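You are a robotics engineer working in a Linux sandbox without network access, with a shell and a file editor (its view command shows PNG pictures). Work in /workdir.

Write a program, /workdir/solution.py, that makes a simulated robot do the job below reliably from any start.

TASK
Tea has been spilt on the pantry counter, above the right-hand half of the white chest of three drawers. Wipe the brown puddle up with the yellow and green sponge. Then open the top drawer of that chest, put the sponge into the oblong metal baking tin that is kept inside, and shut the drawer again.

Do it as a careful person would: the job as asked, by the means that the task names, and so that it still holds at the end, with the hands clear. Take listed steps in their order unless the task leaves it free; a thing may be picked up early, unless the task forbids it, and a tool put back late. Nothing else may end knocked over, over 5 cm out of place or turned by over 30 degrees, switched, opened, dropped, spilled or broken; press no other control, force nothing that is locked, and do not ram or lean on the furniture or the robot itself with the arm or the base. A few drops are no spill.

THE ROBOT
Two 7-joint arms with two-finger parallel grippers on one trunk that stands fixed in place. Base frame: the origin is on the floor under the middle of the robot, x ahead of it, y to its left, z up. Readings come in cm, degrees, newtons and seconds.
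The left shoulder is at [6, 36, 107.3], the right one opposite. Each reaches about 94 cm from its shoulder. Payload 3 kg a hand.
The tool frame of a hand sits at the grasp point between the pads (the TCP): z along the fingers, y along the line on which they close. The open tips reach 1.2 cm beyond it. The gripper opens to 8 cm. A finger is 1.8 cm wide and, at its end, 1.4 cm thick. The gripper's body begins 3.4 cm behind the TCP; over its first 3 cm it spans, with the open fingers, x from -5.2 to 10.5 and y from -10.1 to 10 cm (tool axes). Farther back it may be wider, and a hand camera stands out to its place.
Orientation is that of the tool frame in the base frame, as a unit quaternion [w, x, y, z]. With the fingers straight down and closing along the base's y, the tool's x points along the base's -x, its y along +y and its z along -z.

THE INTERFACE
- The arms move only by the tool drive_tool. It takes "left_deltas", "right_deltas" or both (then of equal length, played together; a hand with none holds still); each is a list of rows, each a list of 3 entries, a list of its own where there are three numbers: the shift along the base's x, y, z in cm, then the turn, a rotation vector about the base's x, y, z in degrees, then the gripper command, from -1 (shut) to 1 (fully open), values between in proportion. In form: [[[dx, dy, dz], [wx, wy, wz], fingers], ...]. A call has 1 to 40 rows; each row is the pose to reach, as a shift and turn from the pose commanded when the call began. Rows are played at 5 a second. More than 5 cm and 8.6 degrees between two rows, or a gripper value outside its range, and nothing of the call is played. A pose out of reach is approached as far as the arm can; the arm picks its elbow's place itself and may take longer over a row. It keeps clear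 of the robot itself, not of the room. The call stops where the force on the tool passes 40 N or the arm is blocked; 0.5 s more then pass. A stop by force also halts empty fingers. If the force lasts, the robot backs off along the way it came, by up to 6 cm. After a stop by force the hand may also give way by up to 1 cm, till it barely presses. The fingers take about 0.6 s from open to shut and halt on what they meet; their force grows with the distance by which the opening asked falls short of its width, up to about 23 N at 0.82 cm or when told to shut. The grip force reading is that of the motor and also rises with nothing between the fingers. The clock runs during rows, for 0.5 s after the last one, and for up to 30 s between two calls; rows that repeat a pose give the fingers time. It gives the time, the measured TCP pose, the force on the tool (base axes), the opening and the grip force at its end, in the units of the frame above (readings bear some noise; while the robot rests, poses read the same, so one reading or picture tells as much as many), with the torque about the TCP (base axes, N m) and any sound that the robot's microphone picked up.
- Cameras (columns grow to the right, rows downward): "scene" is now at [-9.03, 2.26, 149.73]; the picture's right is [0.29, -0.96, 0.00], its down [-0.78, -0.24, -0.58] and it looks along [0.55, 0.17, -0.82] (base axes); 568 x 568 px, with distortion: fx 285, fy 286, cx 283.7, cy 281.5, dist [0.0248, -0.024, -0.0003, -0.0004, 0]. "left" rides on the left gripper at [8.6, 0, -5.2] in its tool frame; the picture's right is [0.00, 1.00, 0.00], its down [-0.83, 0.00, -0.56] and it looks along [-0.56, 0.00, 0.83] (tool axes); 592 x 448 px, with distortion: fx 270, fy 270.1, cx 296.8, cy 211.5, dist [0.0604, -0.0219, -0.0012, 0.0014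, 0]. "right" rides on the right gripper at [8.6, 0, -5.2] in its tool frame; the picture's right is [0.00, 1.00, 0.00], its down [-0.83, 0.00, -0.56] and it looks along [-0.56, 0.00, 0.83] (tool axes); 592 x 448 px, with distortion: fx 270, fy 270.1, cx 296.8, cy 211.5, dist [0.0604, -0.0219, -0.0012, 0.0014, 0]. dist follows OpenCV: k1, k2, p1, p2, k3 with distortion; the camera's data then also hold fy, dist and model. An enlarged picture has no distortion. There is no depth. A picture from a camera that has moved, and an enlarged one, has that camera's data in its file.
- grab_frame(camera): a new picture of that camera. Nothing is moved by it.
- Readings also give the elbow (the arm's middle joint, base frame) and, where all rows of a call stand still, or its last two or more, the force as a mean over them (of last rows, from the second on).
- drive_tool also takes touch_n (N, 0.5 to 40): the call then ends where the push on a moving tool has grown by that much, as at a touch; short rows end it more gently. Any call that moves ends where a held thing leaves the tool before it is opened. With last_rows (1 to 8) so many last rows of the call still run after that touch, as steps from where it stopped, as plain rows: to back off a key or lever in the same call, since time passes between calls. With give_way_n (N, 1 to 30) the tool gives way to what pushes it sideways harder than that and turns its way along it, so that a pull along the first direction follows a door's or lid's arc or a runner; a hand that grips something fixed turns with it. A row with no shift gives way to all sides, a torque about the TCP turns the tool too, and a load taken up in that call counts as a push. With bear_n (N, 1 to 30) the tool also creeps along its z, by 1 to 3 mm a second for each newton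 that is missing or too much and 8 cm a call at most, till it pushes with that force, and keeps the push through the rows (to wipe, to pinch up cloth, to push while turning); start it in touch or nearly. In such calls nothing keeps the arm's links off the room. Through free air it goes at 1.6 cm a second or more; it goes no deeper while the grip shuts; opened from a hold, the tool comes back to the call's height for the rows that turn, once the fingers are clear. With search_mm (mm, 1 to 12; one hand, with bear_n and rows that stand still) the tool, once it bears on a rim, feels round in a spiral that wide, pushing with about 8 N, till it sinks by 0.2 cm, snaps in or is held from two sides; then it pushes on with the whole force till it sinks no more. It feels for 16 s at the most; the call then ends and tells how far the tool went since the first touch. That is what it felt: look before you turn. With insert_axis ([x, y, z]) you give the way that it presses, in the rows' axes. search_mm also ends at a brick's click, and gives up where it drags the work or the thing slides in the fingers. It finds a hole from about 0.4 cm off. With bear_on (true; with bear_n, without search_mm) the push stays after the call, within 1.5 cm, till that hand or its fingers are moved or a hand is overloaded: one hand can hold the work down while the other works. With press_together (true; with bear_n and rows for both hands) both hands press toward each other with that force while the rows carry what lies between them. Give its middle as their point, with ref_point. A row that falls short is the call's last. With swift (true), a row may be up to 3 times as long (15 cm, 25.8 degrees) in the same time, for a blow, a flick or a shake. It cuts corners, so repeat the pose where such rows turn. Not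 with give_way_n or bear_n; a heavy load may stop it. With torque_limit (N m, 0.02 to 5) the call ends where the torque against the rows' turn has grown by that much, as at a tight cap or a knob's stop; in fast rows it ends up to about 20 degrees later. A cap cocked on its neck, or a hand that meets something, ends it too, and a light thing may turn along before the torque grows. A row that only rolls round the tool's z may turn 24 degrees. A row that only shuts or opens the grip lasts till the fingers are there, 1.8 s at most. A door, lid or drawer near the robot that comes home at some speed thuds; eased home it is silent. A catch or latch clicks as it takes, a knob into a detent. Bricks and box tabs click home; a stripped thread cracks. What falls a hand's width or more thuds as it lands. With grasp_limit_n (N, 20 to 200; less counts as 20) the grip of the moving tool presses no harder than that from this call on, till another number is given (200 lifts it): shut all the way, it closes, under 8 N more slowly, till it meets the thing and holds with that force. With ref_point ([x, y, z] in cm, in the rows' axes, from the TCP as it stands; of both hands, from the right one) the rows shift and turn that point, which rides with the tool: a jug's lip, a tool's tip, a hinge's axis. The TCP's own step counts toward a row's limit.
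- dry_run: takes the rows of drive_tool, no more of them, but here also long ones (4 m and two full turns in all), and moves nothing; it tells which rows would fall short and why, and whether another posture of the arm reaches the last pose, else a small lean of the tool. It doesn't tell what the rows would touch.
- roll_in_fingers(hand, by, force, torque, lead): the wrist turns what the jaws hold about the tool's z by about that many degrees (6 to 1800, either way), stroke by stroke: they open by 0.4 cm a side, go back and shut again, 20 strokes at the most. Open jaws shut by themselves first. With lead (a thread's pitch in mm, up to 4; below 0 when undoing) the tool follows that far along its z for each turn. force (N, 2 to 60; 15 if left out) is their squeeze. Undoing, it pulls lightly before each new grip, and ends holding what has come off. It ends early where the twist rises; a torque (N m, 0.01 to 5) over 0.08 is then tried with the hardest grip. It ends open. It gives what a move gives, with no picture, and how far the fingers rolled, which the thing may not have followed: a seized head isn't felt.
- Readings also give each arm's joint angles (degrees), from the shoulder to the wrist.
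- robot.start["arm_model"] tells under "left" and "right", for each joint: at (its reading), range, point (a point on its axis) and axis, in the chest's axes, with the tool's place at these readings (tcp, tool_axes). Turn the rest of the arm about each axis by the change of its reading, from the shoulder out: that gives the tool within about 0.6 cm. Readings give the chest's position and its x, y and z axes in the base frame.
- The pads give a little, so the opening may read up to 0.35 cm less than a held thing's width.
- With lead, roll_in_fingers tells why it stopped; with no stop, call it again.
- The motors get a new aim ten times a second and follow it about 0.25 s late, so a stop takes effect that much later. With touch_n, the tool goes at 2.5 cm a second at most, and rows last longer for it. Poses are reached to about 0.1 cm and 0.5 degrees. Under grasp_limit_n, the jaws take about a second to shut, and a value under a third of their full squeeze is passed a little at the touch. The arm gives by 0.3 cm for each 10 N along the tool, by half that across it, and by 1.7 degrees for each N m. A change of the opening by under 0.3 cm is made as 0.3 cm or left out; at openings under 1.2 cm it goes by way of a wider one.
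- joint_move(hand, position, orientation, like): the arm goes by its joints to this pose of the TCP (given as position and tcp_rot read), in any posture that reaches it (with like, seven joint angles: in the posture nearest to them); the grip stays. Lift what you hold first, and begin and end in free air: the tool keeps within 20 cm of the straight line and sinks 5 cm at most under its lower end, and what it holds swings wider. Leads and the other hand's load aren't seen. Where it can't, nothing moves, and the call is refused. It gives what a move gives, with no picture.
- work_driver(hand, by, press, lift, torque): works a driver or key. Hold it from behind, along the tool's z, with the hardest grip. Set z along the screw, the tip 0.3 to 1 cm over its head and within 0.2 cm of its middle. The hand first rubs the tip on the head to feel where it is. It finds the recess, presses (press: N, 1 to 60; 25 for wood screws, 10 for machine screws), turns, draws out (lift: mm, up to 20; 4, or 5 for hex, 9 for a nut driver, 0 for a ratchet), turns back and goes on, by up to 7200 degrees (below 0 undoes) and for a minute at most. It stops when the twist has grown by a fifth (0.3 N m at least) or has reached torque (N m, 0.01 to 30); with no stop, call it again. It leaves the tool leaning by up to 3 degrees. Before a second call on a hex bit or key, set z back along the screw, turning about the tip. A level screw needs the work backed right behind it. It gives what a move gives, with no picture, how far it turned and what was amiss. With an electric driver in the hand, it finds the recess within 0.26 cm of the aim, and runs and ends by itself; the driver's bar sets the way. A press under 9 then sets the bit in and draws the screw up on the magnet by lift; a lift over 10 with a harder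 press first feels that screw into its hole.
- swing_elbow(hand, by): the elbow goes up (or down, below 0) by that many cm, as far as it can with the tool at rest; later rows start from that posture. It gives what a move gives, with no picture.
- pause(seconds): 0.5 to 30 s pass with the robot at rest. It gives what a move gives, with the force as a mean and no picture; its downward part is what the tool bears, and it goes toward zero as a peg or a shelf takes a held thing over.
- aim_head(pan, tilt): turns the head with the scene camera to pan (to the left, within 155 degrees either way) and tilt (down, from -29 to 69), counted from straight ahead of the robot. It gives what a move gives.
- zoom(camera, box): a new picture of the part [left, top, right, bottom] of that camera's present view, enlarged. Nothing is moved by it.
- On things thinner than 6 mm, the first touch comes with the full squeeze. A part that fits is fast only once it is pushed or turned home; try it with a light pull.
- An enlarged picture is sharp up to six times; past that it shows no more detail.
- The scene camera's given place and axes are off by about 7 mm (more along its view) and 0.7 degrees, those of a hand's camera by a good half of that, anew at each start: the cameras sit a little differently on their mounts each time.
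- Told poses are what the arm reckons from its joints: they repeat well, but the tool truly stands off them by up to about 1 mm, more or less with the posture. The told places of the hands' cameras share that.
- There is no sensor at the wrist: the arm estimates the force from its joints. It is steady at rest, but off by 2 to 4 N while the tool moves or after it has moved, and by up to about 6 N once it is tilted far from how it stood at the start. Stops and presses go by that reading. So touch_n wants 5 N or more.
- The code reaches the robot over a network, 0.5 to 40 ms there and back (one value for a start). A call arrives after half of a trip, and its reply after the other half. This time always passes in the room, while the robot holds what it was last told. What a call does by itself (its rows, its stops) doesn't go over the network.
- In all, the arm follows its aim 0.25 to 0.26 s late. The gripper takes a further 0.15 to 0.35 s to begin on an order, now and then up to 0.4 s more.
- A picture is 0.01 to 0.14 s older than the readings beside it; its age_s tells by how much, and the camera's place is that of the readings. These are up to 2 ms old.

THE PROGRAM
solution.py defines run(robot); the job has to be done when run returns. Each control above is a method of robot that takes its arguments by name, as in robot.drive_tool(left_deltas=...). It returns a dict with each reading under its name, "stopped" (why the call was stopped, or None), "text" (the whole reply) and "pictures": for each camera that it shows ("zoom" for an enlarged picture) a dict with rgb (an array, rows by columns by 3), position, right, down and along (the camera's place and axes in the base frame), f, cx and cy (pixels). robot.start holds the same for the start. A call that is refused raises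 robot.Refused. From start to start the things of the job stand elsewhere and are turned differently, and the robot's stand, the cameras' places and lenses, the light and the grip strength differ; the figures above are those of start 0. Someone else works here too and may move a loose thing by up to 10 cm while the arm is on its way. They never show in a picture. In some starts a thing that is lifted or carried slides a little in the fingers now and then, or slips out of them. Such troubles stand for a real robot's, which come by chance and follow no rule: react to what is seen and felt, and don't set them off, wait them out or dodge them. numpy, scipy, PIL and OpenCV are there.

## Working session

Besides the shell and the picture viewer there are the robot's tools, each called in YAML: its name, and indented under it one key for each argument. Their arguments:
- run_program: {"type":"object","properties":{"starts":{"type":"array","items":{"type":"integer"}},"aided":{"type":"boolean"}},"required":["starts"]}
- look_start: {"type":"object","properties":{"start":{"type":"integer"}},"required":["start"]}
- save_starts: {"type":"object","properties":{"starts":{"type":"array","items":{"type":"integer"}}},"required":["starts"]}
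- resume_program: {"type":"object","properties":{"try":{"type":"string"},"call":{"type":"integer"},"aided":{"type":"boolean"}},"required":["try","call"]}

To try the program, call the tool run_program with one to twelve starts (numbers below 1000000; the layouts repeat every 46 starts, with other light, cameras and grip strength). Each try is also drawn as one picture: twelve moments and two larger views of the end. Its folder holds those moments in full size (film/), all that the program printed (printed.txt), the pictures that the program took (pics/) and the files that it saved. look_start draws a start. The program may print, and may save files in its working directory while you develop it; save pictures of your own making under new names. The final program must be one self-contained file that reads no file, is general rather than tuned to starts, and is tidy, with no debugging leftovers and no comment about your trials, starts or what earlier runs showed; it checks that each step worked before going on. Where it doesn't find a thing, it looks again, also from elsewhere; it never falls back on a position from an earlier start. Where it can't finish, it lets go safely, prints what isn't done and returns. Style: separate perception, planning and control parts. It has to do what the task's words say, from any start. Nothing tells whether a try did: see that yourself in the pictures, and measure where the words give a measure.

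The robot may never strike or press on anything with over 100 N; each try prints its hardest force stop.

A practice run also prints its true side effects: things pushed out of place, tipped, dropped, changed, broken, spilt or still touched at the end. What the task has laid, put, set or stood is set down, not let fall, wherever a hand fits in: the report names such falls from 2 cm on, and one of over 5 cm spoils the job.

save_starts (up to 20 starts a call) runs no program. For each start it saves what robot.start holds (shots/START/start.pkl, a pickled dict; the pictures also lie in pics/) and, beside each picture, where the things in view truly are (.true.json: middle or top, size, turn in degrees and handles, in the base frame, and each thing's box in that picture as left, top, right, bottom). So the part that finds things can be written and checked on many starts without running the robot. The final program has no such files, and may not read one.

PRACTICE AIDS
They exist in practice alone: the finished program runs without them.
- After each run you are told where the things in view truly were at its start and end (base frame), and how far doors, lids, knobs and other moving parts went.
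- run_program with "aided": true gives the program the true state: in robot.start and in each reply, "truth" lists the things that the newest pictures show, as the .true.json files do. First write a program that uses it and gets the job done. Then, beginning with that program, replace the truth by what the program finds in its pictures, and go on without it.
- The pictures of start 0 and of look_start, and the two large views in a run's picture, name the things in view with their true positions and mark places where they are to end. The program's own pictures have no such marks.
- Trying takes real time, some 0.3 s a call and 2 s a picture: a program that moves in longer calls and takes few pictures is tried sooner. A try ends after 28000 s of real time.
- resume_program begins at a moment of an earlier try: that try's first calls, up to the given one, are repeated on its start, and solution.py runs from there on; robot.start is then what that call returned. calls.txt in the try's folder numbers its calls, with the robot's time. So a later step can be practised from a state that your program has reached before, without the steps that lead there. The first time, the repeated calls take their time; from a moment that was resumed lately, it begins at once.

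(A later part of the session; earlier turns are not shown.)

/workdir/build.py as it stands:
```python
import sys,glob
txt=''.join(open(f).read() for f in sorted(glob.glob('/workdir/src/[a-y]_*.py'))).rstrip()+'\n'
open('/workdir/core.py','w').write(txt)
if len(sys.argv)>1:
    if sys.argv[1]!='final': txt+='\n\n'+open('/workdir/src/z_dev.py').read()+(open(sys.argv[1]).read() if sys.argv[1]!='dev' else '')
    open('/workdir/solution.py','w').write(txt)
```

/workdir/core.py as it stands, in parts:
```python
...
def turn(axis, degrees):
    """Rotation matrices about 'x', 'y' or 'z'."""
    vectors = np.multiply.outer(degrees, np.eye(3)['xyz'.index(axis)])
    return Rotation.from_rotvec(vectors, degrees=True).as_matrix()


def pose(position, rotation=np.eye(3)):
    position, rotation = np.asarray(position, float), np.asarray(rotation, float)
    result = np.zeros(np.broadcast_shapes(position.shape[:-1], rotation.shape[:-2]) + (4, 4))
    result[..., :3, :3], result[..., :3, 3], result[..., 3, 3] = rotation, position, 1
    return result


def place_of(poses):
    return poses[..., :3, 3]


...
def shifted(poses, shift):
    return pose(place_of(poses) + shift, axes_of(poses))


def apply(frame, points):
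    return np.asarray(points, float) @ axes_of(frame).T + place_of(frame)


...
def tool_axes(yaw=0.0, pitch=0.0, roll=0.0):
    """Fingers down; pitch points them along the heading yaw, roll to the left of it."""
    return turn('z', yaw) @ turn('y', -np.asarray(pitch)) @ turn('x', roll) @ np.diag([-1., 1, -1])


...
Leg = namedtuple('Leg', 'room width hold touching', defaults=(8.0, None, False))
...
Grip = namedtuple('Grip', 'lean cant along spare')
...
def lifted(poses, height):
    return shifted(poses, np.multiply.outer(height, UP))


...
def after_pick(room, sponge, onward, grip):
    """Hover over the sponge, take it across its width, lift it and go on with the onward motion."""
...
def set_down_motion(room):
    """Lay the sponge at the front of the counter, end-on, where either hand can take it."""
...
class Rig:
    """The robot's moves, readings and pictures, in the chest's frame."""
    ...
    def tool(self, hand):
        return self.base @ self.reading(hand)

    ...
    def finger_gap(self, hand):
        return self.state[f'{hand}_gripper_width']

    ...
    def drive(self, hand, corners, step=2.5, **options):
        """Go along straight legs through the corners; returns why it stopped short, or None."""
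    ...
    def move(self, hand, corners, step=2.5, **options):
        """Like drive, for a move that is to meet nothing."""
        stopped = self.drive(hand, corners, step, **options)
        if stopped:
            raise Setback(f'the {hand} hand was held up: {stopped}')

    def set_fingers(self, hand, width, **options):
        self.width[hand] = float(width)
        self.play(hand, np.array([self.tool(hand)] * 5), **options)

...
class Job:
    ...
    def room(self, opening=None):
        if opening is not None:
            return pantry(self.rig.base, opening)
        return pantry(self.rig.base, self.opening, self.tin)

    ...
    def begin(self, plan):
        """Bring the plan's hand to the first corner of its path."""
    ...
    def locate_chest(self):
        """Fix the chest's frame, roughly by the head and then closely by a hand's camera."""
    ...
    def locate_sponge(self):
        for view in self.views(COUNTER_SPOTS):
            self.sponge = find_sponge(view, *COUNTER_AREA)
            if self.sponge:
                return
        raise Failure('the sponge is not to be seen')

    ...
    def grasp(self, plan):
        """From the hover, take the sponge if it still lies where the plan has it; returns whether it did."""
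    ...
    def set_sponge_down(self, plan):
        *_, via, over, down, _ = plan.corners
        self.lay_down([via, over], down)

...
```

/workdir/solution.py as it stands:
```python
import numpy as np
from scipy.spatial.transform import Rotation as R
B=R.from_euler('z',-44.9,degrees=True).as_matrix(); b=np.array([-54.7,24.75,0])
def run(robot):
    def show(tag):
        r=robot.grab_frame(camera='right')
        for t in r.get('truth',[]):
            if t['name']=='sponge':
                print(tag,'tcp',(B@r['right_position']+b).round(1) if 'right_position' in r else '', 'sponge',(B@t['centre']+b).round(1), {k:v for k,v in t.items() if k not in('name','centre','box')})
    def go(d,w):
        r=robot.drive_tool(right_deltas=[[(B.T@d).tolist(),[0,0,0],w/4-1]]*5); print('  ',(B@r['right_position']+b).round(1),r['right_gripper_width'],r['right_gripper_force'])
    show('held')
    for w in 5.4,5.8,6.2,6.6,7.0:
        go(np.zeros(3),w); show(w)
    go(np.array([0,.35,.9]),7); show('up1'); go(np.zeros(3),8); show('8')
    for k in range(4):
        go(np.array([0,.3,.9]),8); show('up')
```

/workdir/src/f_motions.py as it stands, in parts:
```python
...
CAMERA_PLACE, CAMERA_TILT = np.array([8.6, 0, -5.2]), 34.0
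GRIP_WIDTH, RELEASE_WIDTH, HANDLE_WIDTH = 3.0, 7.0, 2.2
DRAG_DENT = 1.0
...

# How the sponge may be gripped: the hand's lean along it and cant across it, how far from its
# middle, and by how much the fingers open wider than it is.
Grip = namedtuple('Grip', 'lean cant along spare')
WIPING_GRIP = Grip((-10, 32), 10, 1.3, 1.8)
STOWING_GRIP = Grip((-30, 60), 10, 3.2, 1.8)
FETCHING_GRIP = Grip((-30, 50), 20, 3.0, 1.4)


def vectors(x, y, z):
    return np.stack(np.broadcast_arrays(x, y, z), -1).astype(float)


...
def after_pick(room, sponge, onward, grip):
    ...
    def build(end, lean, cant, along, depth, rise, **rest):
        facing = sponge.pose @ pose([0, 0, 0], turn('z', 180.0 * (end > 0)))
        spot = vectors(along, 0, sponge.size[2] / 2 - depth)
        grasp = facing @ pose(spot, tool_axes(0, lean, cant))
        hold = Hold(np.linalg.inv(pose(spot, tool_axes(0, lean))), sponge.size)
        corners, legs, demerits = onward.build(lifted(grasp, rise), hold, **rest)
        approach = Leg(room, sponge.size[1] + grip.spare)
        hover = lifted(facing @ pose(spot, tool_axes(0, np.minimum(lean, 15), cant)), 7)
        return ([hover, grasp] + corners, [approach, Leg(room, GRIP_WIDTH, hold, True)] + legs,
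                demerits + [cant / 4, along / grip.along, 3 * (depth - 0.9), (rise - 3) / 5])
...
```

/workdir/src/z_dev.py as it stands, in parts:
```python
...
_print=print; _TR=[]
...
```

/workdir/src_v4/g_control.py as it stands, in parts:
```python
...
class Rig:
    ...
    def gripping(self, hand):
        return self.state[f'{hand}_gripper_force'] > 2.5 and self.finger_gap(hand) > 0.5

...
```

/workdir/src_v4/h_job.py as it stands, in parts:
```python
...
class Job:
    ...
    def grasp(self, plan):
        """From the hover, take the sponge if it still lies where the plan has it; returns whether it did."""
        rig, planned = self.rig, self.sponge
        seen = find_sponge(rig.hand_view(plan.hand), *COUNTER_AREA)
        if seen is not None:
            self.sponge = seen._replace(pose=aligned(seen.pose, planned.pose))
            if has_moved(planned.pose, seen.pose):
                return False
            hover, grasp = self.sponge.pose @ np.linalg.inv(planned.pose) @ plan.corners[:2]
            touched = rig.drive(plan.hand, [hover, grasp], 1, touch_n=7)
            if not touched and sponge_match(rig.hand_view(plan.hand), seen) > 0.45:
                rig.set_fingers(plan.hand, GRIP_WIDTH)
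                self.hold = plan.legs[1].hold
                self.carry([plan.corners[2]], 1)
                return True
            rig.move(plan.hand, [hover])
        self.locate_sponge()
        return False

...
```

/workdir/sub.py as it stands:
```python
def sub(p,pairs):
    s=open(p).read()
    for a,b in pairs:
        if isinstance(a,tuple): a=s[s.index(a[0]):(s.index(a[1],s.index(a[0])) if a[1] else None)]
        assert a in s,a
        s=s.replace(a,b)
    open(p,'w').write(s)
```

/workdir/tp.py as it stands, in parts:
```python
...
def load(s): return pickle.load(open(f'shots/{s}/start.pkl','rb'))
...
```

View /workdir/v/a.png

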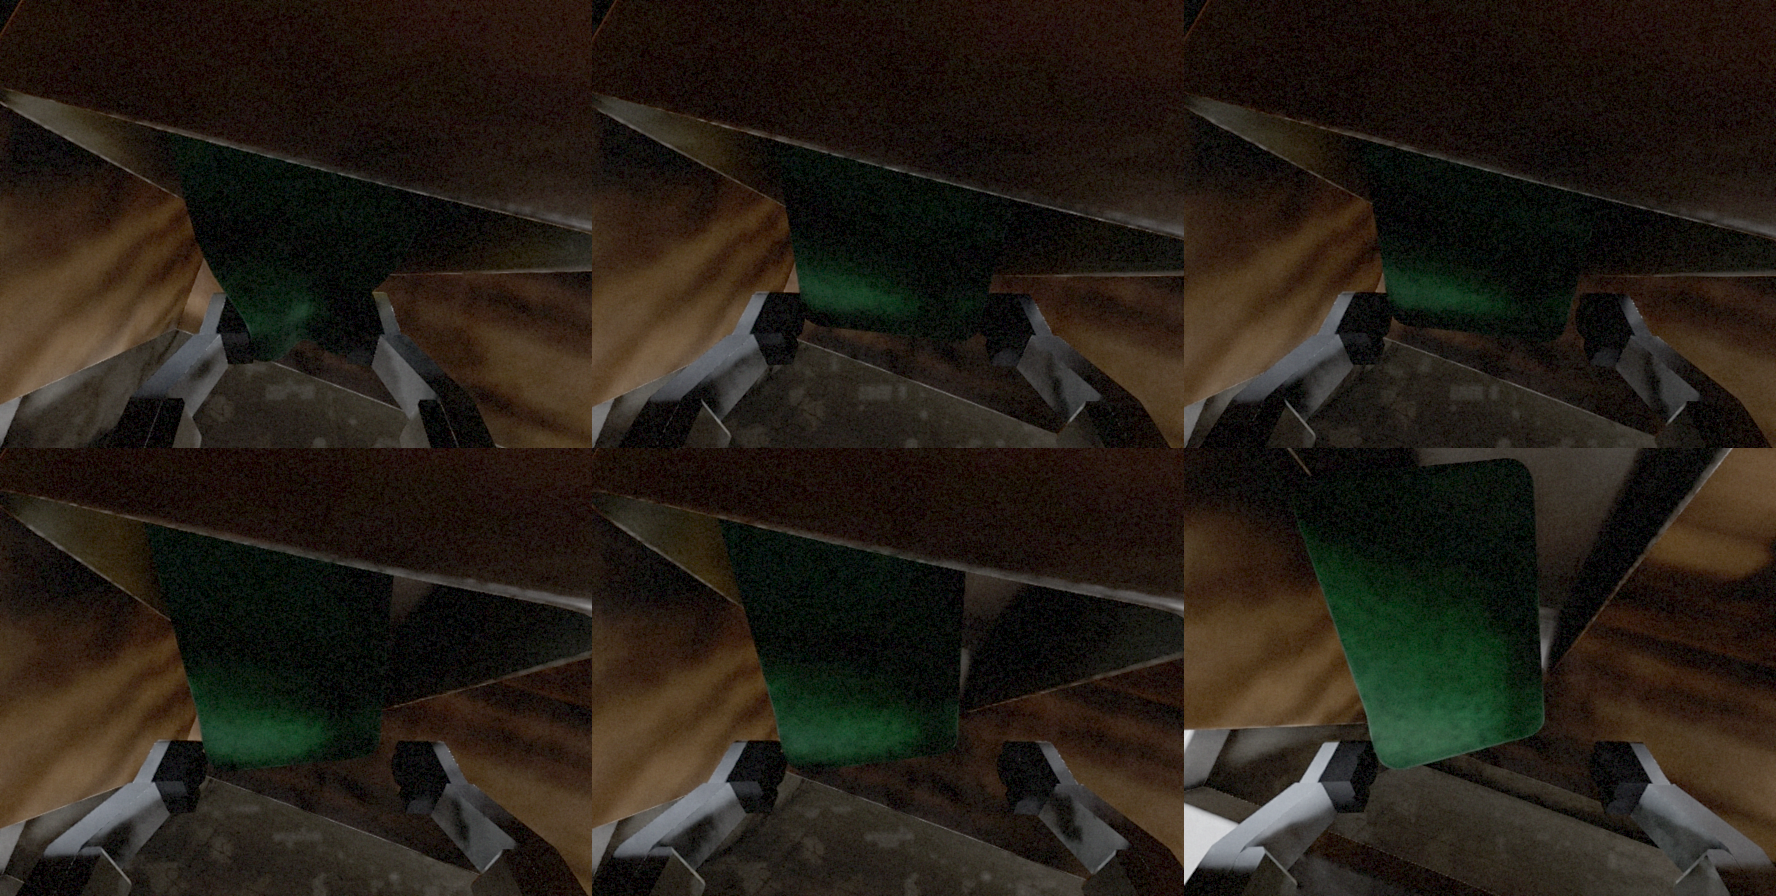

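View /workdir/runs/027_start611/film.png

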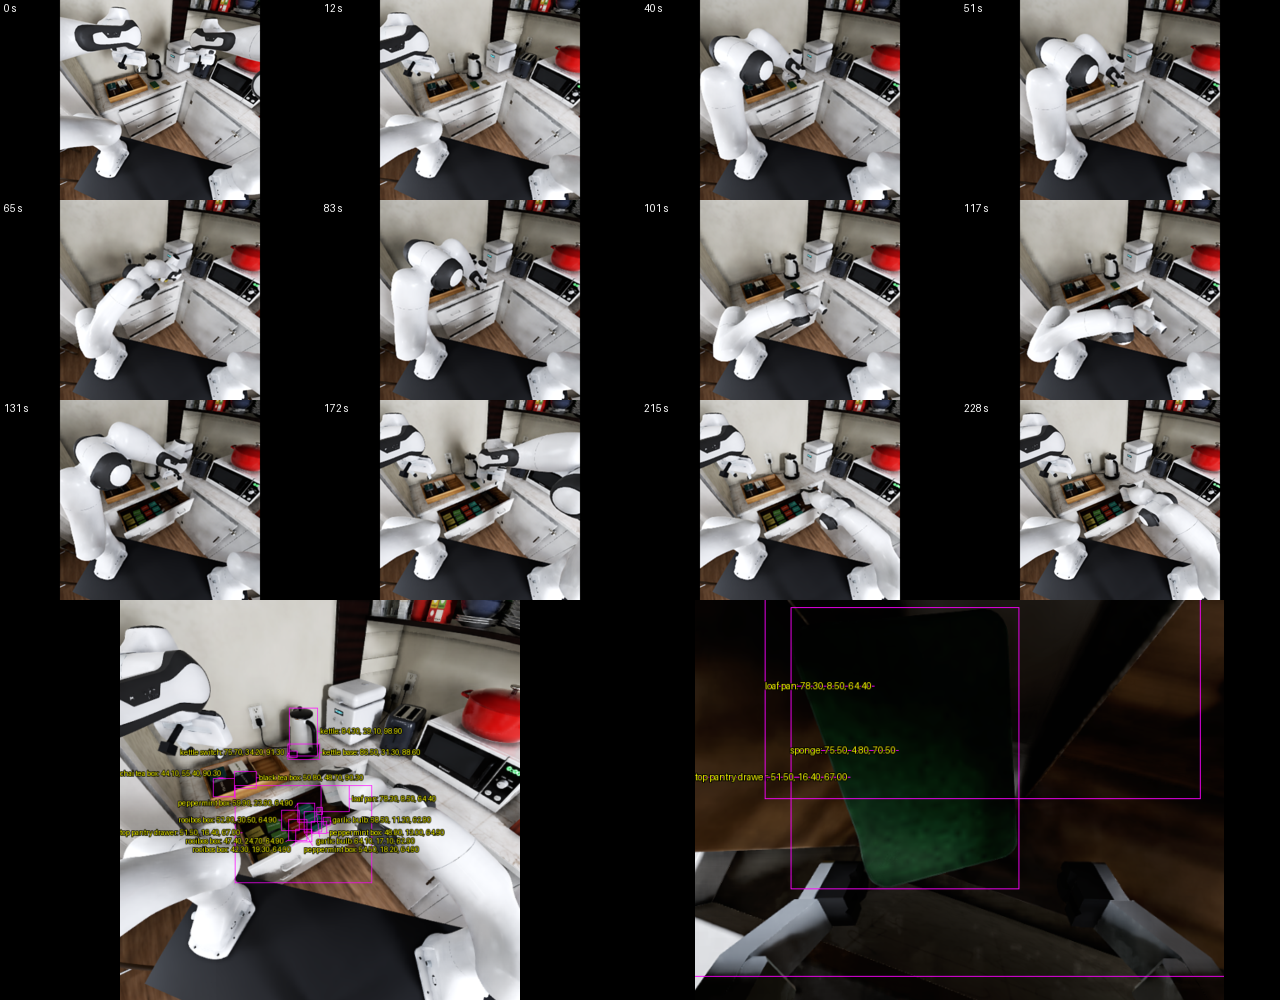

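```bash
cd /workdir && cat > x4.py <<'E'
def experiment(robot):
    job=Job(robot); job.locate_chest(); rig=job.rig; job.locate_sponge()
    g=Grip((0,10),2,0.5,1.8)
    plan=job.begin(job.plan(after_pick(job.room(),job.sponge,set_down_motion(job.room()),g))); h=plan.hand
    job.grasp(plan); job.set_sponge_down(plan)
    rnd=np.random.default_rng(1); res={}
    def sp():
        robot.grab_frame(camera=h); t=TRUTH['sponge']; c=apply(rig.base,t['corners']); e=max([c[1]-c[0],c[2]-c[1]],key=lambda v:np.linalg.norm(v))
        yaw=(np.degrees(np.arctan2(e[1],e[0]))+90)%180-90
        return pose(apply(rig.base,t['centre']),turn('z',yaw))
    S=sp()
    for k in range(48):
        W=(3.0,4.5)[k%2]
        if k%2==0: along=rnd.choice([-1,1])*rnd.uniform(2.8,3.3); lean=rnd.uniform(-5,20); cant=rnd.uniform(-8,8); depth=rnd.uniform(.5,1.2); off=rnd.uniform(-.4,.4)
        if S[2,3]>89.6: _print('Done on side',k); break
        G=S@pose([along,off,1.6-depth],tool_axes(0,lean,cant)); hold=np.linalg.inv(pose([along,0,1.6-depth],tool_axes(0,lean)))
        rig.width[h]=8; rig.move(h,[lifted(G,4),G],1.5); rig.set_fingers(h,W); f=rig.state[h+'_gripper_force']
        R=pose([7.5,-6.5,89.1+1.2])@np.linalg.inv(hold)
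        rig.move(h,[lifted(G,2.5),lifted(R,1.5),R]); Z=sp()[2,3]
        rig.set_fingers(h,8); rig.move(h,[lifted(R,2.5)]); S=sp(); stuck=S[2,3]>89.5
        _print('Done W%.1f f%.1f al %.1f lean %.0f cant %.0f d %.1f heldz %.1f z %.1f'%(W,f,along,lean,cant,depth,Z,S[2,3]),'STUCK' if stuck else '') if stuck or k<4 else 0
        res.setdefault(W,[]).append((stuck,round(Z,1)))
        if stuck:
            rig.move(h,[lifted(R,-1)]); rig.move(h,[shifted(R,[0,2,-1]),shifted(R,[0,-2,-1]),lifted(R,6)]); S=sp()
    _print('Done',{W:(sum(a for a,b in v),len(v),np.mean([b for a,b in v]).round(2),min(b for a,b in v)) for W,v in res.items()})
E
python3 build.py x4.py
```

```text
(no output)
```

run_program:
  starts: [0,10]
  aided: true

```text
start 0: the program ran to its end; ended at 60 s after 40 calls; force stops 0; side effects: spare sponge was laid on the spill, not wiped over it; picture: runs/028_start0/film.png
truly, at the start (base frame, cm): sponge middle [70.7, 9.5, 89.1]; top pantry drawer middle [74.5, 18.2, 67.0], slid to 0.0 (shut 0.0, open 29.6); loaf pan middle [96.4, 9.0, 64.4], turned -135.0 degrees; black tea box middle [57.9, 34.6, 90.3], turned -130.0 degrees; chai tea box middle [51.2, 41.3, 90.3], turned -136.0 degrees; wooden tray middle [63.1, 36.9, 90.4], turned -135.0 degrees; lemon tea box middle [65.5, 42.2, 90.3], turned -133.0 degrees; mint tea box middle [58.8, 48.9, 90.3], turned -139.0 degrees; kettle switch middle [82.8, 20.1, 91.3], turned to 0.0 degrees (shut 0.0, open 14.0); kettle lid middle [93.3, 16.9, 109.0], turned to -0.0 degrees (shut 0.0, open 82.0); kettle plug middle [91.9, 41.0, 103.0], turned -45.0 degrees; microwave door middle [84.4, -55.3, 98.7], turned to 0.0 degrees (shut 0.0, open 95.0)
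truly, at the end (base frame, cm): sponge middle [73.6, 7.3, 89.1]; top pantry drawer middle [74.5, 18.2, 67.0], slid to 0.0 (shut 0.0, open 29.6); loaf pan middle [96.4, 9.0, 64.4], turned -135.0 degrees; kettle switch middle [82.8, 20.1, 91.3], turned to 0.0 degrees (shut 0.0, open 14.0); kettle middle [91.3, 15.0, 98.9], turned -135.0 degrees; kettle base middle [93.5, 17.2, 88.6], turned -135.0 degrees; kettle lid middle [93.3, 16.9, 109.0], turned to -0.0 degrees (shut 0.0, open 82.0); kettle cord middle [95.0, 27.6, 89.7]; peppermint box middle [71.8, 14.8, 64.9], turned -45.0 degrees; wooden tray middle [63.1, 36.9, 90.4], turned -135.0 degrees; black tea box middle [57.9, 34.6, 90.3], turned -130.0 degrees; chai tea box middle [51.2, 41.3, 90.3], turned -136.0 degrees; rooibos box middle [65.3, 21.1, 64.9], turned -44.0 degrees; rooibos box middle [70.4, 26.5, 64.9], turned -46.0 degrees; lemon tea box middle [65.5, 42.2, 90.3], turned -133.0 degrees; rice cooker cook button middle [107.2, -2.0, 100.0], slid to -0.0 (shut 0.0, open 0.3)
truly, parts that move: top pantry drawer slides from 0 (shut) to 296 (open) mm: 0 at the start, 0 to 0 on the way, 0 at the end; kettle switch turns from 0 (shut) to 14 (open) degrees: 0 at the start, 0 to 0 on the way, 0 at the end; kettle lid turns from 0 (shut) to 82 (open) degrees: -0 at the start, -0 to -0 on the way, -0 at the end; microwave door turns from 0 (shut) to 95 (open) degrees: 0 at the start, 0 to 0 on the way, 0 at the end; rice cooker cook button slides from 0 (shut) to 3 (open) mm: -0 at the start, -0 to -0 on the way, -0 at the end; toaster cancel button slides from 0 (shut) to 2 (open) mm: -0 at the start, -0 to -0 on the way, -0 at the end; rice cooker stop button slides from 0 (shut) to 3 (open) mm: -0 at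 the start, -0 to -0 on the way, -0 at the end; toaster browning dial turns from 0 (shut) to 250 (open) degrees: 100 at the start, 100 to 100 on the way, 100 at the end
Done W3.0 f8.0 al -3.3 lean -1 cant 7 d 0.7 heldz 90.1 z 89.1 
Done W4.5 f4.2 al -3.3 lean -1 cant 7 d 0.7 heldz 90.2 z 89.1 
Traceback (most recent call last):
  File "solution.py", line 1488, in run
    try: globals().get('experiment',_run)(Proxy(robot))
         ~~~~~~~~~~~~~~~~~~~~~~~~~~~~~~~~^^^^^^^^^^^^^^
  File "solution.py", line 1507, in experiment
    rig.width[h]=8; rig.move(h,[lifted(G,4),G],1.5); rig.set_fingers(h,W); f=rig.state[h+'_gripper_force']
                    ~~~~~~~~^^^^^^^^^^^^^^^^^^^^^^^
  File "solution.py", line 1030, in move
    raise Setback(f'the {hand} hand was held up: {stopped}')
<run_path>.Setback: the right hand was held up: the arm fell short

start 10: the program ran to its end; ended at 94 s after 68 calls; force stops 0; side effects: spare sponge was laid on the spill, not wiped over it; picture: runs/028_start10/film.png
truly, at the start (base frame, cm): sponge middle [66.0, 14.5, 89.1]; top pantry drawer middle [71.0, 21.7, 67.0], slid to 0.0 (shut 0.0, open 29.6); loaf pan middle [92.9, 12.6, 64.4], turned -135.0 degrees; black tea box middle [54.4, 38.1, 90.3], turned -130.0 degrees; chai tea box middle [47.7, 44.8, 90.3], turned -136.0 degrees; wooden tray middle [59.5, 40.5, 90.4], turned -135.0 degrees; lemon tea box middle [62.0, 45.8, 90.3], turned -133.0 degrees; mint tea box middle [55.3, 52.5, 90.3], turned -139.0 degrees; microwave door middle [80.9, -51.8, 98.7], turned to 0.0 degrees (shut 0.0, open 95.0); kettle switch middle [79.3, 23.6, 91.3], turned to 0.0 degrees (shut 0.0, open 14.0); toaster browning dial middle [96.3, -30.6, 91.3], turned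 to 100.0 degrees (shut 0.0, open 250.0); toaster cancel button middle [98.9, -25.2, 91.3], slid to -0.0 (shut 0.0, open 0.2)
truly, at the end (base frame, cm): sponge middle [69.5, 10.9, 89.1]; top pantry drawer middle [71.0, 21.7, 67.0], slid to 0.0 (shut 0.0, open 29.6); loaf pan middle [92.9, 12.6, 64.4], turned -135.0 degrees; kettle switch middle [79.3, 23.6, 91.3], turned to 0.0 degrees (shut 0.0, open 14.0); kettle middle [87.8, 18.5, 98.9], turned -135.0 degrees; kettle base middle [90.0, 20.7, 88.6], turned -135.0 degrees; kettle lid middle [89.8, 20.5, 109.0], turned to -0.0 degrees (shut 0.0, open 82.0); kettle cord middle [91.4, 31.2, 89.7]; chai tea box middle [47.7, 44.8, 90.3], turned -136.0 degrees; peppermint box middle [68.2, 18.3, 64.9], turned -45.0 degrees; wooden tray middle [59.5, 40.5, 90.4], turned -135.0 degrees; black tea box middle [54.4, 38.1, 90.3], turned -130.0 degrees; rooibos box middle [61.7, 24.7, 64.9], turned -44.0 degrees; rooibos box middle [66.9, 30.1, 64.9], turned -46.0 degrees; mint tea box middle [55.3, 52.5, 90.3], turned -139.0 degrees; lemon tea box middle [62.0, 45.8, 90.3], turned -133.0 degrees
truly, parts that move: top pantry drawer slides from 0 (shut) to 296 (open) mm: 0 at the start, 0 to 0 on the way, 0 at the end; microwave door turns from 0 (shut) to 95 (open) degrees: 0 at the start, 0 to 0 on the way, 0 at the end; kettle switch turns from 0 (shut) to 14 (open) degrees: 0 at the start, 0 to 0 on the way, 0 at the end; toaster browning dial turns from 0 (shut) to 250 (open) degrees: 100 at the start, 100 to 100 on the way, 100 at the end; toaster cancel button slides from 0 (shut) to 2 (open) mm: -0 at the start, -0 to -0 on the way, -0 at the end; microwave timer dial turns from 0 (shut) to 180 (open) degrees: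 0 at the start, 0 to 0 on the way, 0 at the end; microwave stop button slides from 0 (shut) to 3 (open) mm: -0 at the start, -0 to -0 on the way, -0 at the end; microwave start button slides from 0 (shut) to 3 (open) mm: -0 at the start, -0 to -0 on the way, -0 at the end
Done W3.0 f7.2 al -3.3 lean -1 cant 7 d 0.7 heldz 89.9 z 89.1 
Done W4.5 f4.4 al -3.3 lean -1 cant 7 d 0.7 heldz 90.2 z 89.1 
Done W3.0 f7.8 al 3.2 lean 5 cant 1 d 0.5 heldz 89.9 z 89.1 
Done W4.5 f4.2 al 3.2 lean 5 cant 1 d 0.5 heldz 90.0 z 89.1 
Traceback (most recent call last):
  File "solution.py", line 1488, in run
    try: globals().get('experiment',_run)(Proxy(robot))
         ~~~~~~~~~~~~~~~~~~~~~~~~~~~~~~~~^^^^^^^^^^^^^^
  File "solution.py", line 1507, in experiment
    rig.width[h]=8; rig.move(h,[lifted(G,4),G],1.5); rig.set_fingers(h,W); f=rig.state[h+'_gripper_force']
                    ~~~~~~~~^^^^^^^^^^^^^^^^^^^^^^^
  File "solution.py", line 1030, in move
    raise Setback(f'the {hand} hand was held up: {stopped}')
<run_path>.Setback: the right hand was held up: the arm fell short
```

```bash
cd /workdir && sed -i "s/job.plan(after_pick(job.room(),job.sponge,set_down_motion(job.room()),g))/job.plan(after_pick(job.room(),job.sponge,set_down_motion(job.room()),g),['left'])/; s/rig.move(/rig.drive(/g; s/k<4/k<2/" x4.py && python3 build.py x4.py; grep -n "^base" runs/02[345]*_start{3,2,21,23,26,27,30}/trace.txt 2>/dev/null | tail -20
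```

```text
runs/024_start21/trace.txt:2:base (-50.50 20.80 0.00 yaw -1.0)
runs/024_start21/trace.txt:10:base (-50.50 20.40 0.00 yaw -0.5)
runs/024_start21/trace.txt:15:base (-49.07 20.45 0.00 yaw -0.6)
runs/024_start23/trace.txt:2:base (-52.90 24.40 0.00 yaw -45.0)
runs/024_start23/trace.txt:10:base (-52.90 24.40 0.00 yaw -45.0)
runs/024_start23/trace.txt:15:base (-54.94 24.47 0.00 yaw -44.7)
runs/025_start26/trace.txt:2:base (-54.90 26.00 0.00 yaw -45.5)
runs/025_start26/trace.txt:10:base (-54.90 26.00 0.00 yaw -45.5)
runs/025_start26/trace.txt:15:base (-54.22 25.34 0.00 yaw -45.5)
runs/025_start27/trace.txt:2:base (-55.30 24.40 0.00 yaw -44.0)
runs/025_start27/trace.txt:10:base (-55.30 25.60 0.00 yaw -44.5)
runs/025_start27/trace.txt:15:base (-54.71 24.82 0.00 yaw -44.9)
runs/025_start30/trace.txt:2:base (-54.10 22.40 0.00 yaw -44.5)
runs/025_start30/trace.txt:10:base (-54.10 23.60 0.00 yaw -44.5)
runs/025_start30/trace.txt:15:base (-54.77 24.68 0.00 yaw -44.9)
```

run_program:
  starts: [3]
  aided: true

```text
start 3: the program ran to its end; ended at 504 s after 398 calls; force stops 0; side effects: none; picture: runs/029_start3/film.png
truly, at the start (base frame, cm): sponge middle [65.3, 24.3, 89.1]; top pantry drawer middle [67.5, 32.3, 67.0], slid to 0.0 (shut 0.0, open 29.6); loaf pan middle [89.4, 23.2, 64.4], turned -135.0 degrees; chai tea box middle [44.1, 55.4, 90.3], turned -136.0 degrees; black tea box middle [50.8, 48.7, 90.3], turned -130.0 degrees; wooden tray middle [56.0, 51.1, 90.4], turned -135.0 degrees; mint tea box middle [51.7, 63.1, 90.3], turned -139.0 degrees; lemon tea box middle [58.5, 56.4, 90.3], turned -133.0 degrees; kettle switch middle [75.7, 34.2, 91.3], turned to 0.0 degrees (shut 0.0, open 14.0)
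truly, at the end (base frame, cm): sponge middle [65.8, 22.1, 89.1]; top pantry drawer middle [67.5, 32.3, 67.0], slid to 0.0 (shut 0.0, open 29.6); loaf pan middle [89.4, 23.2, 64.4], turned -135.0 degrees; kettle switch middle [75.7, 34.2, 91.3], turned to 0.0 degrees (shut 0.0, open 14.0); kettle middle [84.2, 29.1, 98.9], turned -135.0 degrees; kettle base middle [86.5, 31.3, 88.6], turned -135.0 degrees; kettle cord middle [87.9, 41.8, 89.7]; wooden tray middle [55.7, 51.3, 90.4], turned -136.0 degrees; black tea box middle [50.6, 49.0, 90.3], turned -131.0 degrees; peppermint box middle [70.4, 34.1, 64.9], turned -48.0 degrees; rooibos box middle [63.4, 40.7, 64.9], turned -46.0 degrees; microwave timer dial middle [61.0, -54.8, 101.2], turned to 0.0 degrees (shut 0.0, open 180.0); peppermint box middle [75.8, 39.5, 64.9], turned -45.0 degrees; lemon tea box middle [58.3, 56.6, 90.3], turned -134.0 degrees; rice cooker cook button middle [100.1, 12.2, 100.0], slid to -0.0 (shut 0.0, open 0.3); rice cooker stop button middle [103.8, 16.9, 100.0], slid to -0.0 (shut 0.0, open 0.3)
truly, parts that move: top pantry drawer slides from 0 (shut) to 296 (open) mm: 0 at the start, 0 to 0 on the way, 0 at the end; kettle switch turns from 0 (shut) to 14 (open) degrees: 0 at the start, 0 to 0 on the way, 0 at the end; microwave timer dial turns from 0 (shut) to 180 (open) degrees: 0 at the start, 0 to 0 on the way, 0 at the end; microwave door turns from 0 (shut) to 95 (open) degrees: 0 at the start, 0 to 0 on the way, 0 at the end; microwave stop button slides from 0 (shut) to 3 (open) mm: -0 at the start, -0 to -0 on the way, -0 at the end; microwave start button slides from 0 (shut) to 3 (open) mm: -0 at the start, -0 to -0 on the way, -0 at the end; kettle lid turns from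 0 (shut) to 82 (open) degrees: -0 at the start, -0 to -0 on the way, -0 at the end; rice cooker cook button slides from 0 (shut) to 3 (open) mm: -0 at the start, -0 to -0 on the way, -0 at the end
Done W3.0 f8.5 al -3.3 lean -1 cant 7 d 0.7 heldz 89.9 z 89.1 
Done W4.5 f4.9 al -3.3 lean -1 cant 7 d 0.7 heldz 90.0 z 89.1 
Done {3.0: (np.int64(0), 24, np.float64(89.92), np.float64(89.7)), 4.5: (np.int64(0), 24, np.float64(90.1), np.float64(89.9))}
```

```bash
cd /workdir && export OMP_NUM_THREADS=1 && cat > mk5.py <<'E'
import pickle,sys,numpy as np
L=pickle.load(open('runs/026_start611/log.pkl','rb'))
P={i:L[i]['tools']['right'].tolist() for i in (12,13,14,15)}
open('x5.py','w').write(f'''
PP={P!r}; BB={L[12]['base'].tolist()!r}; W={sys.argv[1]}
def experiment(robot):
    rig=Rig.__new__(Rig); rig.robot=robot; rig.state=robot.start; rig.base=np.array(BB); BASE[0]=rig.base; rig.width={{'right':8.}}; h='right'
    if 'right_position' not in rig.state: rig.state=robot.pause(seconds=.5)
    G,high,low,over=(np.array(PP[i]) for i in (12,13,14,15))
    def show(tag):
        robot.grab_frame(camera=h); _print('Done',tag,'tcp',place_of(rig.tool(h)).round(1),'w',rig.finger_gap(h),rig.state[h+'_gripper_force'],'sponge',apply(rig.base,TRUTH['sponge']['centre']).round(1),'top',TRUTH['sponge']['top_z'])
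    rig.set_fingers(h,W); show('gripped')
    rig.drive(h,[lifted(G,4.4)],1); show('lifted'); rig.drive(h,[high],2); show('high'); rig.drive(h,[low,over],1); show('over'); rig.drive(h,[lifted(over,-5)],.4,touch_n=6); show('final')
    for w in 5.4,5.8,6.2,6.6,7.0: rig.set_fingers(h,w)
    show('7')
    rig.drive(h,[shifted(rig.tool(h),[0,.35,.9])],.5); rig.set_fingers(h,8); show('8')
    rig.drive(h,[over],.5); show('over')
''')
E
python3 mk5.py 4.5 && python3 build.py x5.py
```

```text
(no output)
```

resume_program:
  try: "026_start611"
  call: 72
  aided: true

```text
start 611: the program ran to its end; ended at 215 s after 21 calls; force stops 0; side effects: sponge was let fall 3 cm into its place; picture: runs/030_start611/film.png
truly, at the start (base frame, cm): sponge middle [66.5, 25.5, 89.1]; top pantry drawer middle [67.5, 32.3, 67.0], slid to 0.0 (shut 0.0, open 29.6); loaf pan middle [94.3, 24.4, 64.4], turned -41.0 degrees; black tea box middle [50.8, 48.7, 90.3], turned -130.0 degrees; chai tea box middle [44.1, 55.4, 90.3], turned -136.0 degrees; wooden tray middle [56.0, 51.1, 90.4], turned -135.0 degrees; toaster browning dial middle [92.7, -20.0, 91.3], turned to 100.0 degrees (shut 0.0, open 250.0); microwave door middle [77.3, -41.2, 98.7], turned to 0.0 degrees (shut 0.0, open 95.0); toaster cancel button middle [95.4, -14.6, 91.3], slid to -0.0 (shut 0.0, open 0.2); lemon tea box middle [58.5, 56.4, 90.3], turned -133.0 degrees; mint tea box middle [51.8, 63.1, 90.3], turned -139.0 degrees; kettle switch middle [75.7, 34.2, 91.3], turned to 0.0 degrees (shut 0.0, open 14.0); rice cooker cook button middle [100.1, 12.2, 100.0], slid to -0.0 (shut 0.0, open 0.3); toaster lever middle [104.0, -21.5, 100.1], slid to -0.0 (shut 0.0, open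 7.6); kettle lid middle [86.3, 31.0, 109.0], turned to -0.0 degrees (shut 0.0, open 82.0)
truly, at the end (base frame, cm): sponge middle [76.8, 5.1, 63.4]; top pantry drawer middle [51.5, 16.4, 67.0], slid to 22.53 (shut 0.0, open 29.6); loaf pan middle [78.3, 8.5, 64.4], turned -41.0 degrees; garlic bulb middle [64.1, 17.1, 62.9], turned -48.0 degrees; garlic bulb middle [58.5, 11.2, 62.8], turned -33.0 degrees; peppermint box middle [59.9, 23.6, 64.9], turned -45.0 degrees; peppermint box middle [54.5, 18.2, 64.9], turned -48.0 degrees; peppermint box middle [48.8, 13.0, 64.9], turned -45.0 degrees; kettle base middle [86.5, 31.3, 88.6], turned -135.0 degrees; chai tea box middle [44.1, 55.4, 90.3], turned -136.0 degrees; kettle switch middle [75.7, 34.2, 91.3], turned to 0.0 degrees (shut 0.0, open 14.0); kettle middle [84.3, 29.1, 98.9], turned -135.0 degrees; black tea box middle [50.8, 48.7, 90.3], turned -130.0 degrees; rooibos box middle [52.9, 30.5, 64.9], turned -42.0 degrees; rooibos box middle [47.4, 24.7, 64.9], turned -46.0 degrees; toaster browning dial middle [92.7, -20.0, 91.3], turned to 100.0 degrees (shut 0.0, open 250.0)
truly, parts that move: top pantry drawer slides from 0 (shut) to 296 (open) mm: 0 at the start, 0 to 225.3 on the way, 225.3 at the end; toaster browning dial turns from 0 (shut) to 250 (open) degrees: 100 at the start, 100 to 100 on the way, 100 at the end; microwave door turns from 0 (shut) to 95 (open) degrees: 0 at the start, 0 to 0 on the way, 0 at the end; toaster cancel button slides from 0 (shut) to 2 (open) mm: -0 at the start, -0 to -0 on the way, -0 at the end; kettle switch turns from 0 (shut) to 14 (open) degrees: 0 at the start, 0 to 0 on the way, 0 at the end; rice cooker cook button slides from 0 (shut) to 3 (open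) mm: -0 at the start, -0 to -0 on the way, -0 at the end; toaster lever slides from 0 (shut) to 76 (open) mm: -0 at the start, -0 to -0 on the way, -0 at the end; kettle lid turns from 0 (shut) to 82 (open) degrees: -0 at the start, -0 to -0 on the way, -0 at the end
Done gripped tcp [ 4.7 -6.5 90.2] w 4.62 4.1 sponge [ 8.2 -6.6 89.1] top 90.8
Done lifted tcp [ 4.8 -6.4 94.6] w 4.6 4.0 sponge [ 8.2 -6.6 93.2] top 95.1
Done high tcp [ -0.5 -21.2  97.9] w 4.6 4.2 sponge [ -1.6 -22.2  94.5] top 99.6
Done over tcp [  2.1 -23.6  75.7] w 4.6 3.7 sponge [  1.1 -24.5  72.3] top 77.4
Done final tcp [  2.1 -23.6  70.6] w 4.6 4.0 sponge [  1.  -24.5  67.2] top 72.3
Done 7 tcp [  2.1 -23.6  70.6] w 7.0 0.0 sponge [  3.3 -25.8  63.4] top 65.0
Done 8 tcp [  2.1 -23.2  71.6] w 8.0 0.1 sponge [  3.3 -25.8  63.4] top 65.0
Done over tcp [  2.1 -23.6  75.6] w 8.0 0.2 sponge [  3.3 -25.8  63.4] top 65.0
```

```bash
cd /workdir && export OMP_NUM_THREADS=1 && python3 - <<'E'
from sub import sub
sub('src/f_motions.py',[("GRIP_WIDTH, RELEASE_WIDTH, HANDLE_WIDTH = 3.0, 7.0, 2.2","GRIP_WIDTH, RELEASE_WIDTH, HANDLE_WIDTH = 4.0, 7.0, 2.2"),
(("# How the sponge may be gripped","def vectors"),"""# How the sponge may be gripped: the hand's lean along it and cant across it, how far from its
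# middle, by how much the fingers open wider than it is, and to what part of its width they shut.
Grip = namedtuple('Grip', 'lean cant along spare squeeze')
WIPING_GRIP = Grip((-10, 32), 10, 1.3, 1.8, 0.5)
STOWING_GRIP = Grip((-30, 60), 10, 3.2, 1.8, 0.74)
FETCHING_GRIP = Grip((-30, 50), 20, 3.0, 1.4, 0.7)


"""),
("[approach, Leg(room, GRIP_WIDTH, hold, True)] + legs","[approach, Leg(room, sponge.size[1] * grip.squeeze, hold, True)] + legs")])
sub('src/h_job.py',[("rig.set_fingers(plan.hand, GRIP_WIDTH)","rig.set_fingers(plan.hand, plan.legs[1].width)")])
sub('src/g_control.py',[("> 2.5 and self.finger_gap","> 1.3 and self.finger_gap")])
E
python3 build.py dev; grep -n "sponge\|plan .* free\|touch_n': 15" runs/026_start421/trace.txt | head -70 | cut -c1-260
```

```text
19:  sponge ('(11.93 -1.25 89.10 yaw 175.2)', array([9. , 6.2, 3.2]))
20:plan right take_sponge None
21:plan left take_sponge None
22:plan right free_sponge None
23:plan left free_sponge None
24:plan right free_sponge 6.8 in 1s (11.0 -1.2 95.9|0.45 0.19 -0.87|21) (11.0 -1.2 90.9|0.45 0.19 -0.87|21) (7.1 -6.5 90.9|0.45 0.19 -0.87|21) (7.1 -6.5 95.9|0.45 0.19 -0.87|21)
25:plan left free_sponge 0.5 in 1s (11.8 -1.3 95.9|0.03 0.03 -1.00|-77) (11.8 -1.3 90.9|0.03 0.03 -1.00|-77) (7.9 -6.5 90.9|0.03 0.03 -1.00|-77) (7.9 -6.5 95.9|0.03 0.03 -1.00|-77)
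29:  #21 57s l (8.1 -6.6 91.4|0.04 0.03 -1.00|-77) w1.0/1.5 F[2, -1, 8] q[3, 24, 11, 111, -10, 47, -12] {'touch_n': 15} 
35:  sponge ('(12.70 -1.78 89.10 yaw 175.4)', array([9. , 6.2, 3.2]))
36:plan left take_sponge None
37:plan right take_sponge None
38:plan left free_sponge None
39:plan right free_sponge None
40:plan left free_sponge 0.7 in 1s (12.7 -1.8 95.9|0.02 0.06 -1.00|-68) (12.7 -1.8 90.9|0.02 0.06 -1.00|-68) (8.0 -6.5 90.9|0.02 0.06 -1.00|-68) (8.0 -6.5 95.9|0.02 0.06 -1.00|-68)
43:  #32 93s l (8.2 -6.6 91.3|0.02 0.06 -1.00|-69) w1.0/1.2 F[2, 1, 7] q[3, 25, 11, 109, -10, 50, -4] {'touch_n': 15} 
49:  sponge ('(13.47 -1.55 89.10 yaw 3.1)', array([9. , 6.2, 3.2]))
50:plan left take_sponge None
51:plan right take_sponge None
52:plan left free_sponge None
53:plan right free_sponge None
54:plan left free_sponge 0.7 in 2s (13.4 -1.6 95.9|0.02 0.05 -1.00|-67) (13.4 -1.6 90.9|0.02 0.05 -1.00|-67) (8.0 -6.5 90.9|0.02 0.05 -1.00|-67) (8.0 -6.5 95.9|0.02 0.05 -1.00|-67)
57:  #43 134s l (8.2 -6.5 91.5|0.03 0.05 -1.00|-66) w1.0/2.3 F[3, 1, 7] q[5, 24, 9, 110, -9, 48, -2] {'touch_n': 15} 
63:  sponge ('(13.02 -0.82 89.10 yaw 18.4)', array([9. , 6.2, 3.2]))
64:plan left take_sponge None
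65:plan right take_sponge None
66:plan left free_sponge 8.6 in 3s (10.2 -1.8 97.1|0.24 0.10 -0.97|18) (10.2 -1.8 90.1|0.52 0.20 -0.83|18) (10.2 -1.8 97.7|0.52 0.20 -0.83|18) (6.3 -7.3 97.7|0.52 0.20 -0.83|18) (5.0 -6.0 92.1|0.55 -0.02 -0.83|-2) (5.0 -6.0 90.1|0.55 -0.02 -0.83|-2) (5.0 -6.0 
70:  sponge ('(13.24 -0.47 89.10 yaw 16.4)', array([9. , 6.2, 3.2]))
77:  sponge None
82:  sponge None
87:  sponge ('(13.00 -0.67 89.10 yaw 15.9)', array([9. , 6.2, 3.2]))
92:  sponge ('(13.05 -0.80 89.10 yaw 17.1)', array([9. , 6.2, 3.2]))
93:plan left take_sponge None
94:plan right take_sponge None
95:plan left free_sponge 13.4 in 3s (10.2 -1.7 97.1|0.24 0.11 -0.97|17) (10.2 -1.7 90.1|0.59 0.21 -0.78|17) (10.2 -1.7 97.6|0.59 0.21 -0.78|17) (4.6 -14.8 97.6|0.59 0.21 -0.78|17) (5.2 -7.4 92.1|0.63 -0.00 -0.78|-0) (5.2 -7.4 90.1|0.63 -0.00 -0.78|-0) (5.2 -7.
96:plan right free_sponge None
100:  sponge ('(13.16 -0.47 89.10 yaw 16.4)', array([9. , 6.2, 3.2]))
107:  sponge None
112:  sponge None
117:  sponge ('(12.83 -0.65 89.10 yaw 15.4)', array([9. , 6.2, 3.2]))
122:  sponge None
127:  sponge None
132:  sponge ('(12.89 -0.69 89.10 yaw 15.5)', array([9. , 6.2, 3.2]))
133:plan left take_sponge None
134:plan right take_sponge None
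135:plan left free_sponge None
136:plan right free_sponge None
137:plan left free_sponge 0.6 in 1s (12.9 -0.7 95.9|0.01 0.07 -1.00|-71) (12.9 -0.7 90.9|0.01 0.07 -1.00|-71) (8.0 -6.5 90.9|0.01 0.07 -1.00|-71) (8.0 -6.5 95.9|0.01 0.07 -1.00|-71)
140:  #99 266s l (8.3 -6.5 91.4|0.02 0.07 -1.00|-70) w1.1/1.7 F[5, 2, 8] q[39, 27, -28, 108, 12, 51, -20] {'touch_n': 15} 
146:  sponge ('(11.55 -1.55 89.10 yaw 24.6)', array([9. , 6.2, 3.2]))
147:plan left take_sponge 27.9 in 5s (10.4 -2.1 97.1|0.24 0.09 -0.97|25) (10.4 -2.1 90.1|0.44 0.18 -0.88|25) (10.4 -2.1 93.0|0.44 0.18 -0.88|25) (4.8 -8.9 93.0|0.44 0.18 -0.88|25) (5.4 -15.0 92.1|0.40 0.18 -0.90|32) (5.4 -15.0 90.1|0.40 0.18 -0.90|32) (10.3 -2
148:plan right take_sponge None
152:  sponge ('(11.66 -1.36 89.10 yaw 24.9)', array([9. , 6.2, 3.2]))
200:  sponge ('(7.68 -6.90 89.10 yaw 180.0)', array([9. , 6.2, 3.2]))
201:plan left take_sponge 32.4 in 11s (7.6 -6.9 96.8|0.26 0.02 -0.97|-0) (7.6 -6.9 89.8|0.51 0.02 -0.86|-0) (7.6 -6.9 97.2|0.51 0.02 -0.86|-0) (-2.3 -19.3 92.5|0.49 0.08 -0.87|-5) (-2.3 -19.3 71.1|0.49 0.08 -0.87|-5) (3.0 -18.4 71.1|0.49 0.08 -0.87|-5) (3.0 -1
202:plan right take_sponge 37.8 in 11s (7.6 -6.9 97.1|0.26 0.06 -0.96|-0) (7.6 -6.9 90.1|0.67 0.06 -0.74|-0) (7.6 -6.9 93.2|0.67 0.06 -0.74|-0) (-2.4 -17.5 92.5|0.66 0.04 -0.75|-2) (-2.4 -17.5 72.2|0.66 0.04 -0.75|-2) (3.0 -19.0 72.2|0.66 0.04 -0.75|-2) (3.0 -
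206:  sponge ('(7.97 -6.53 89.10 yaw 180.0)', array([9. , 6.2, 3.2]))
```

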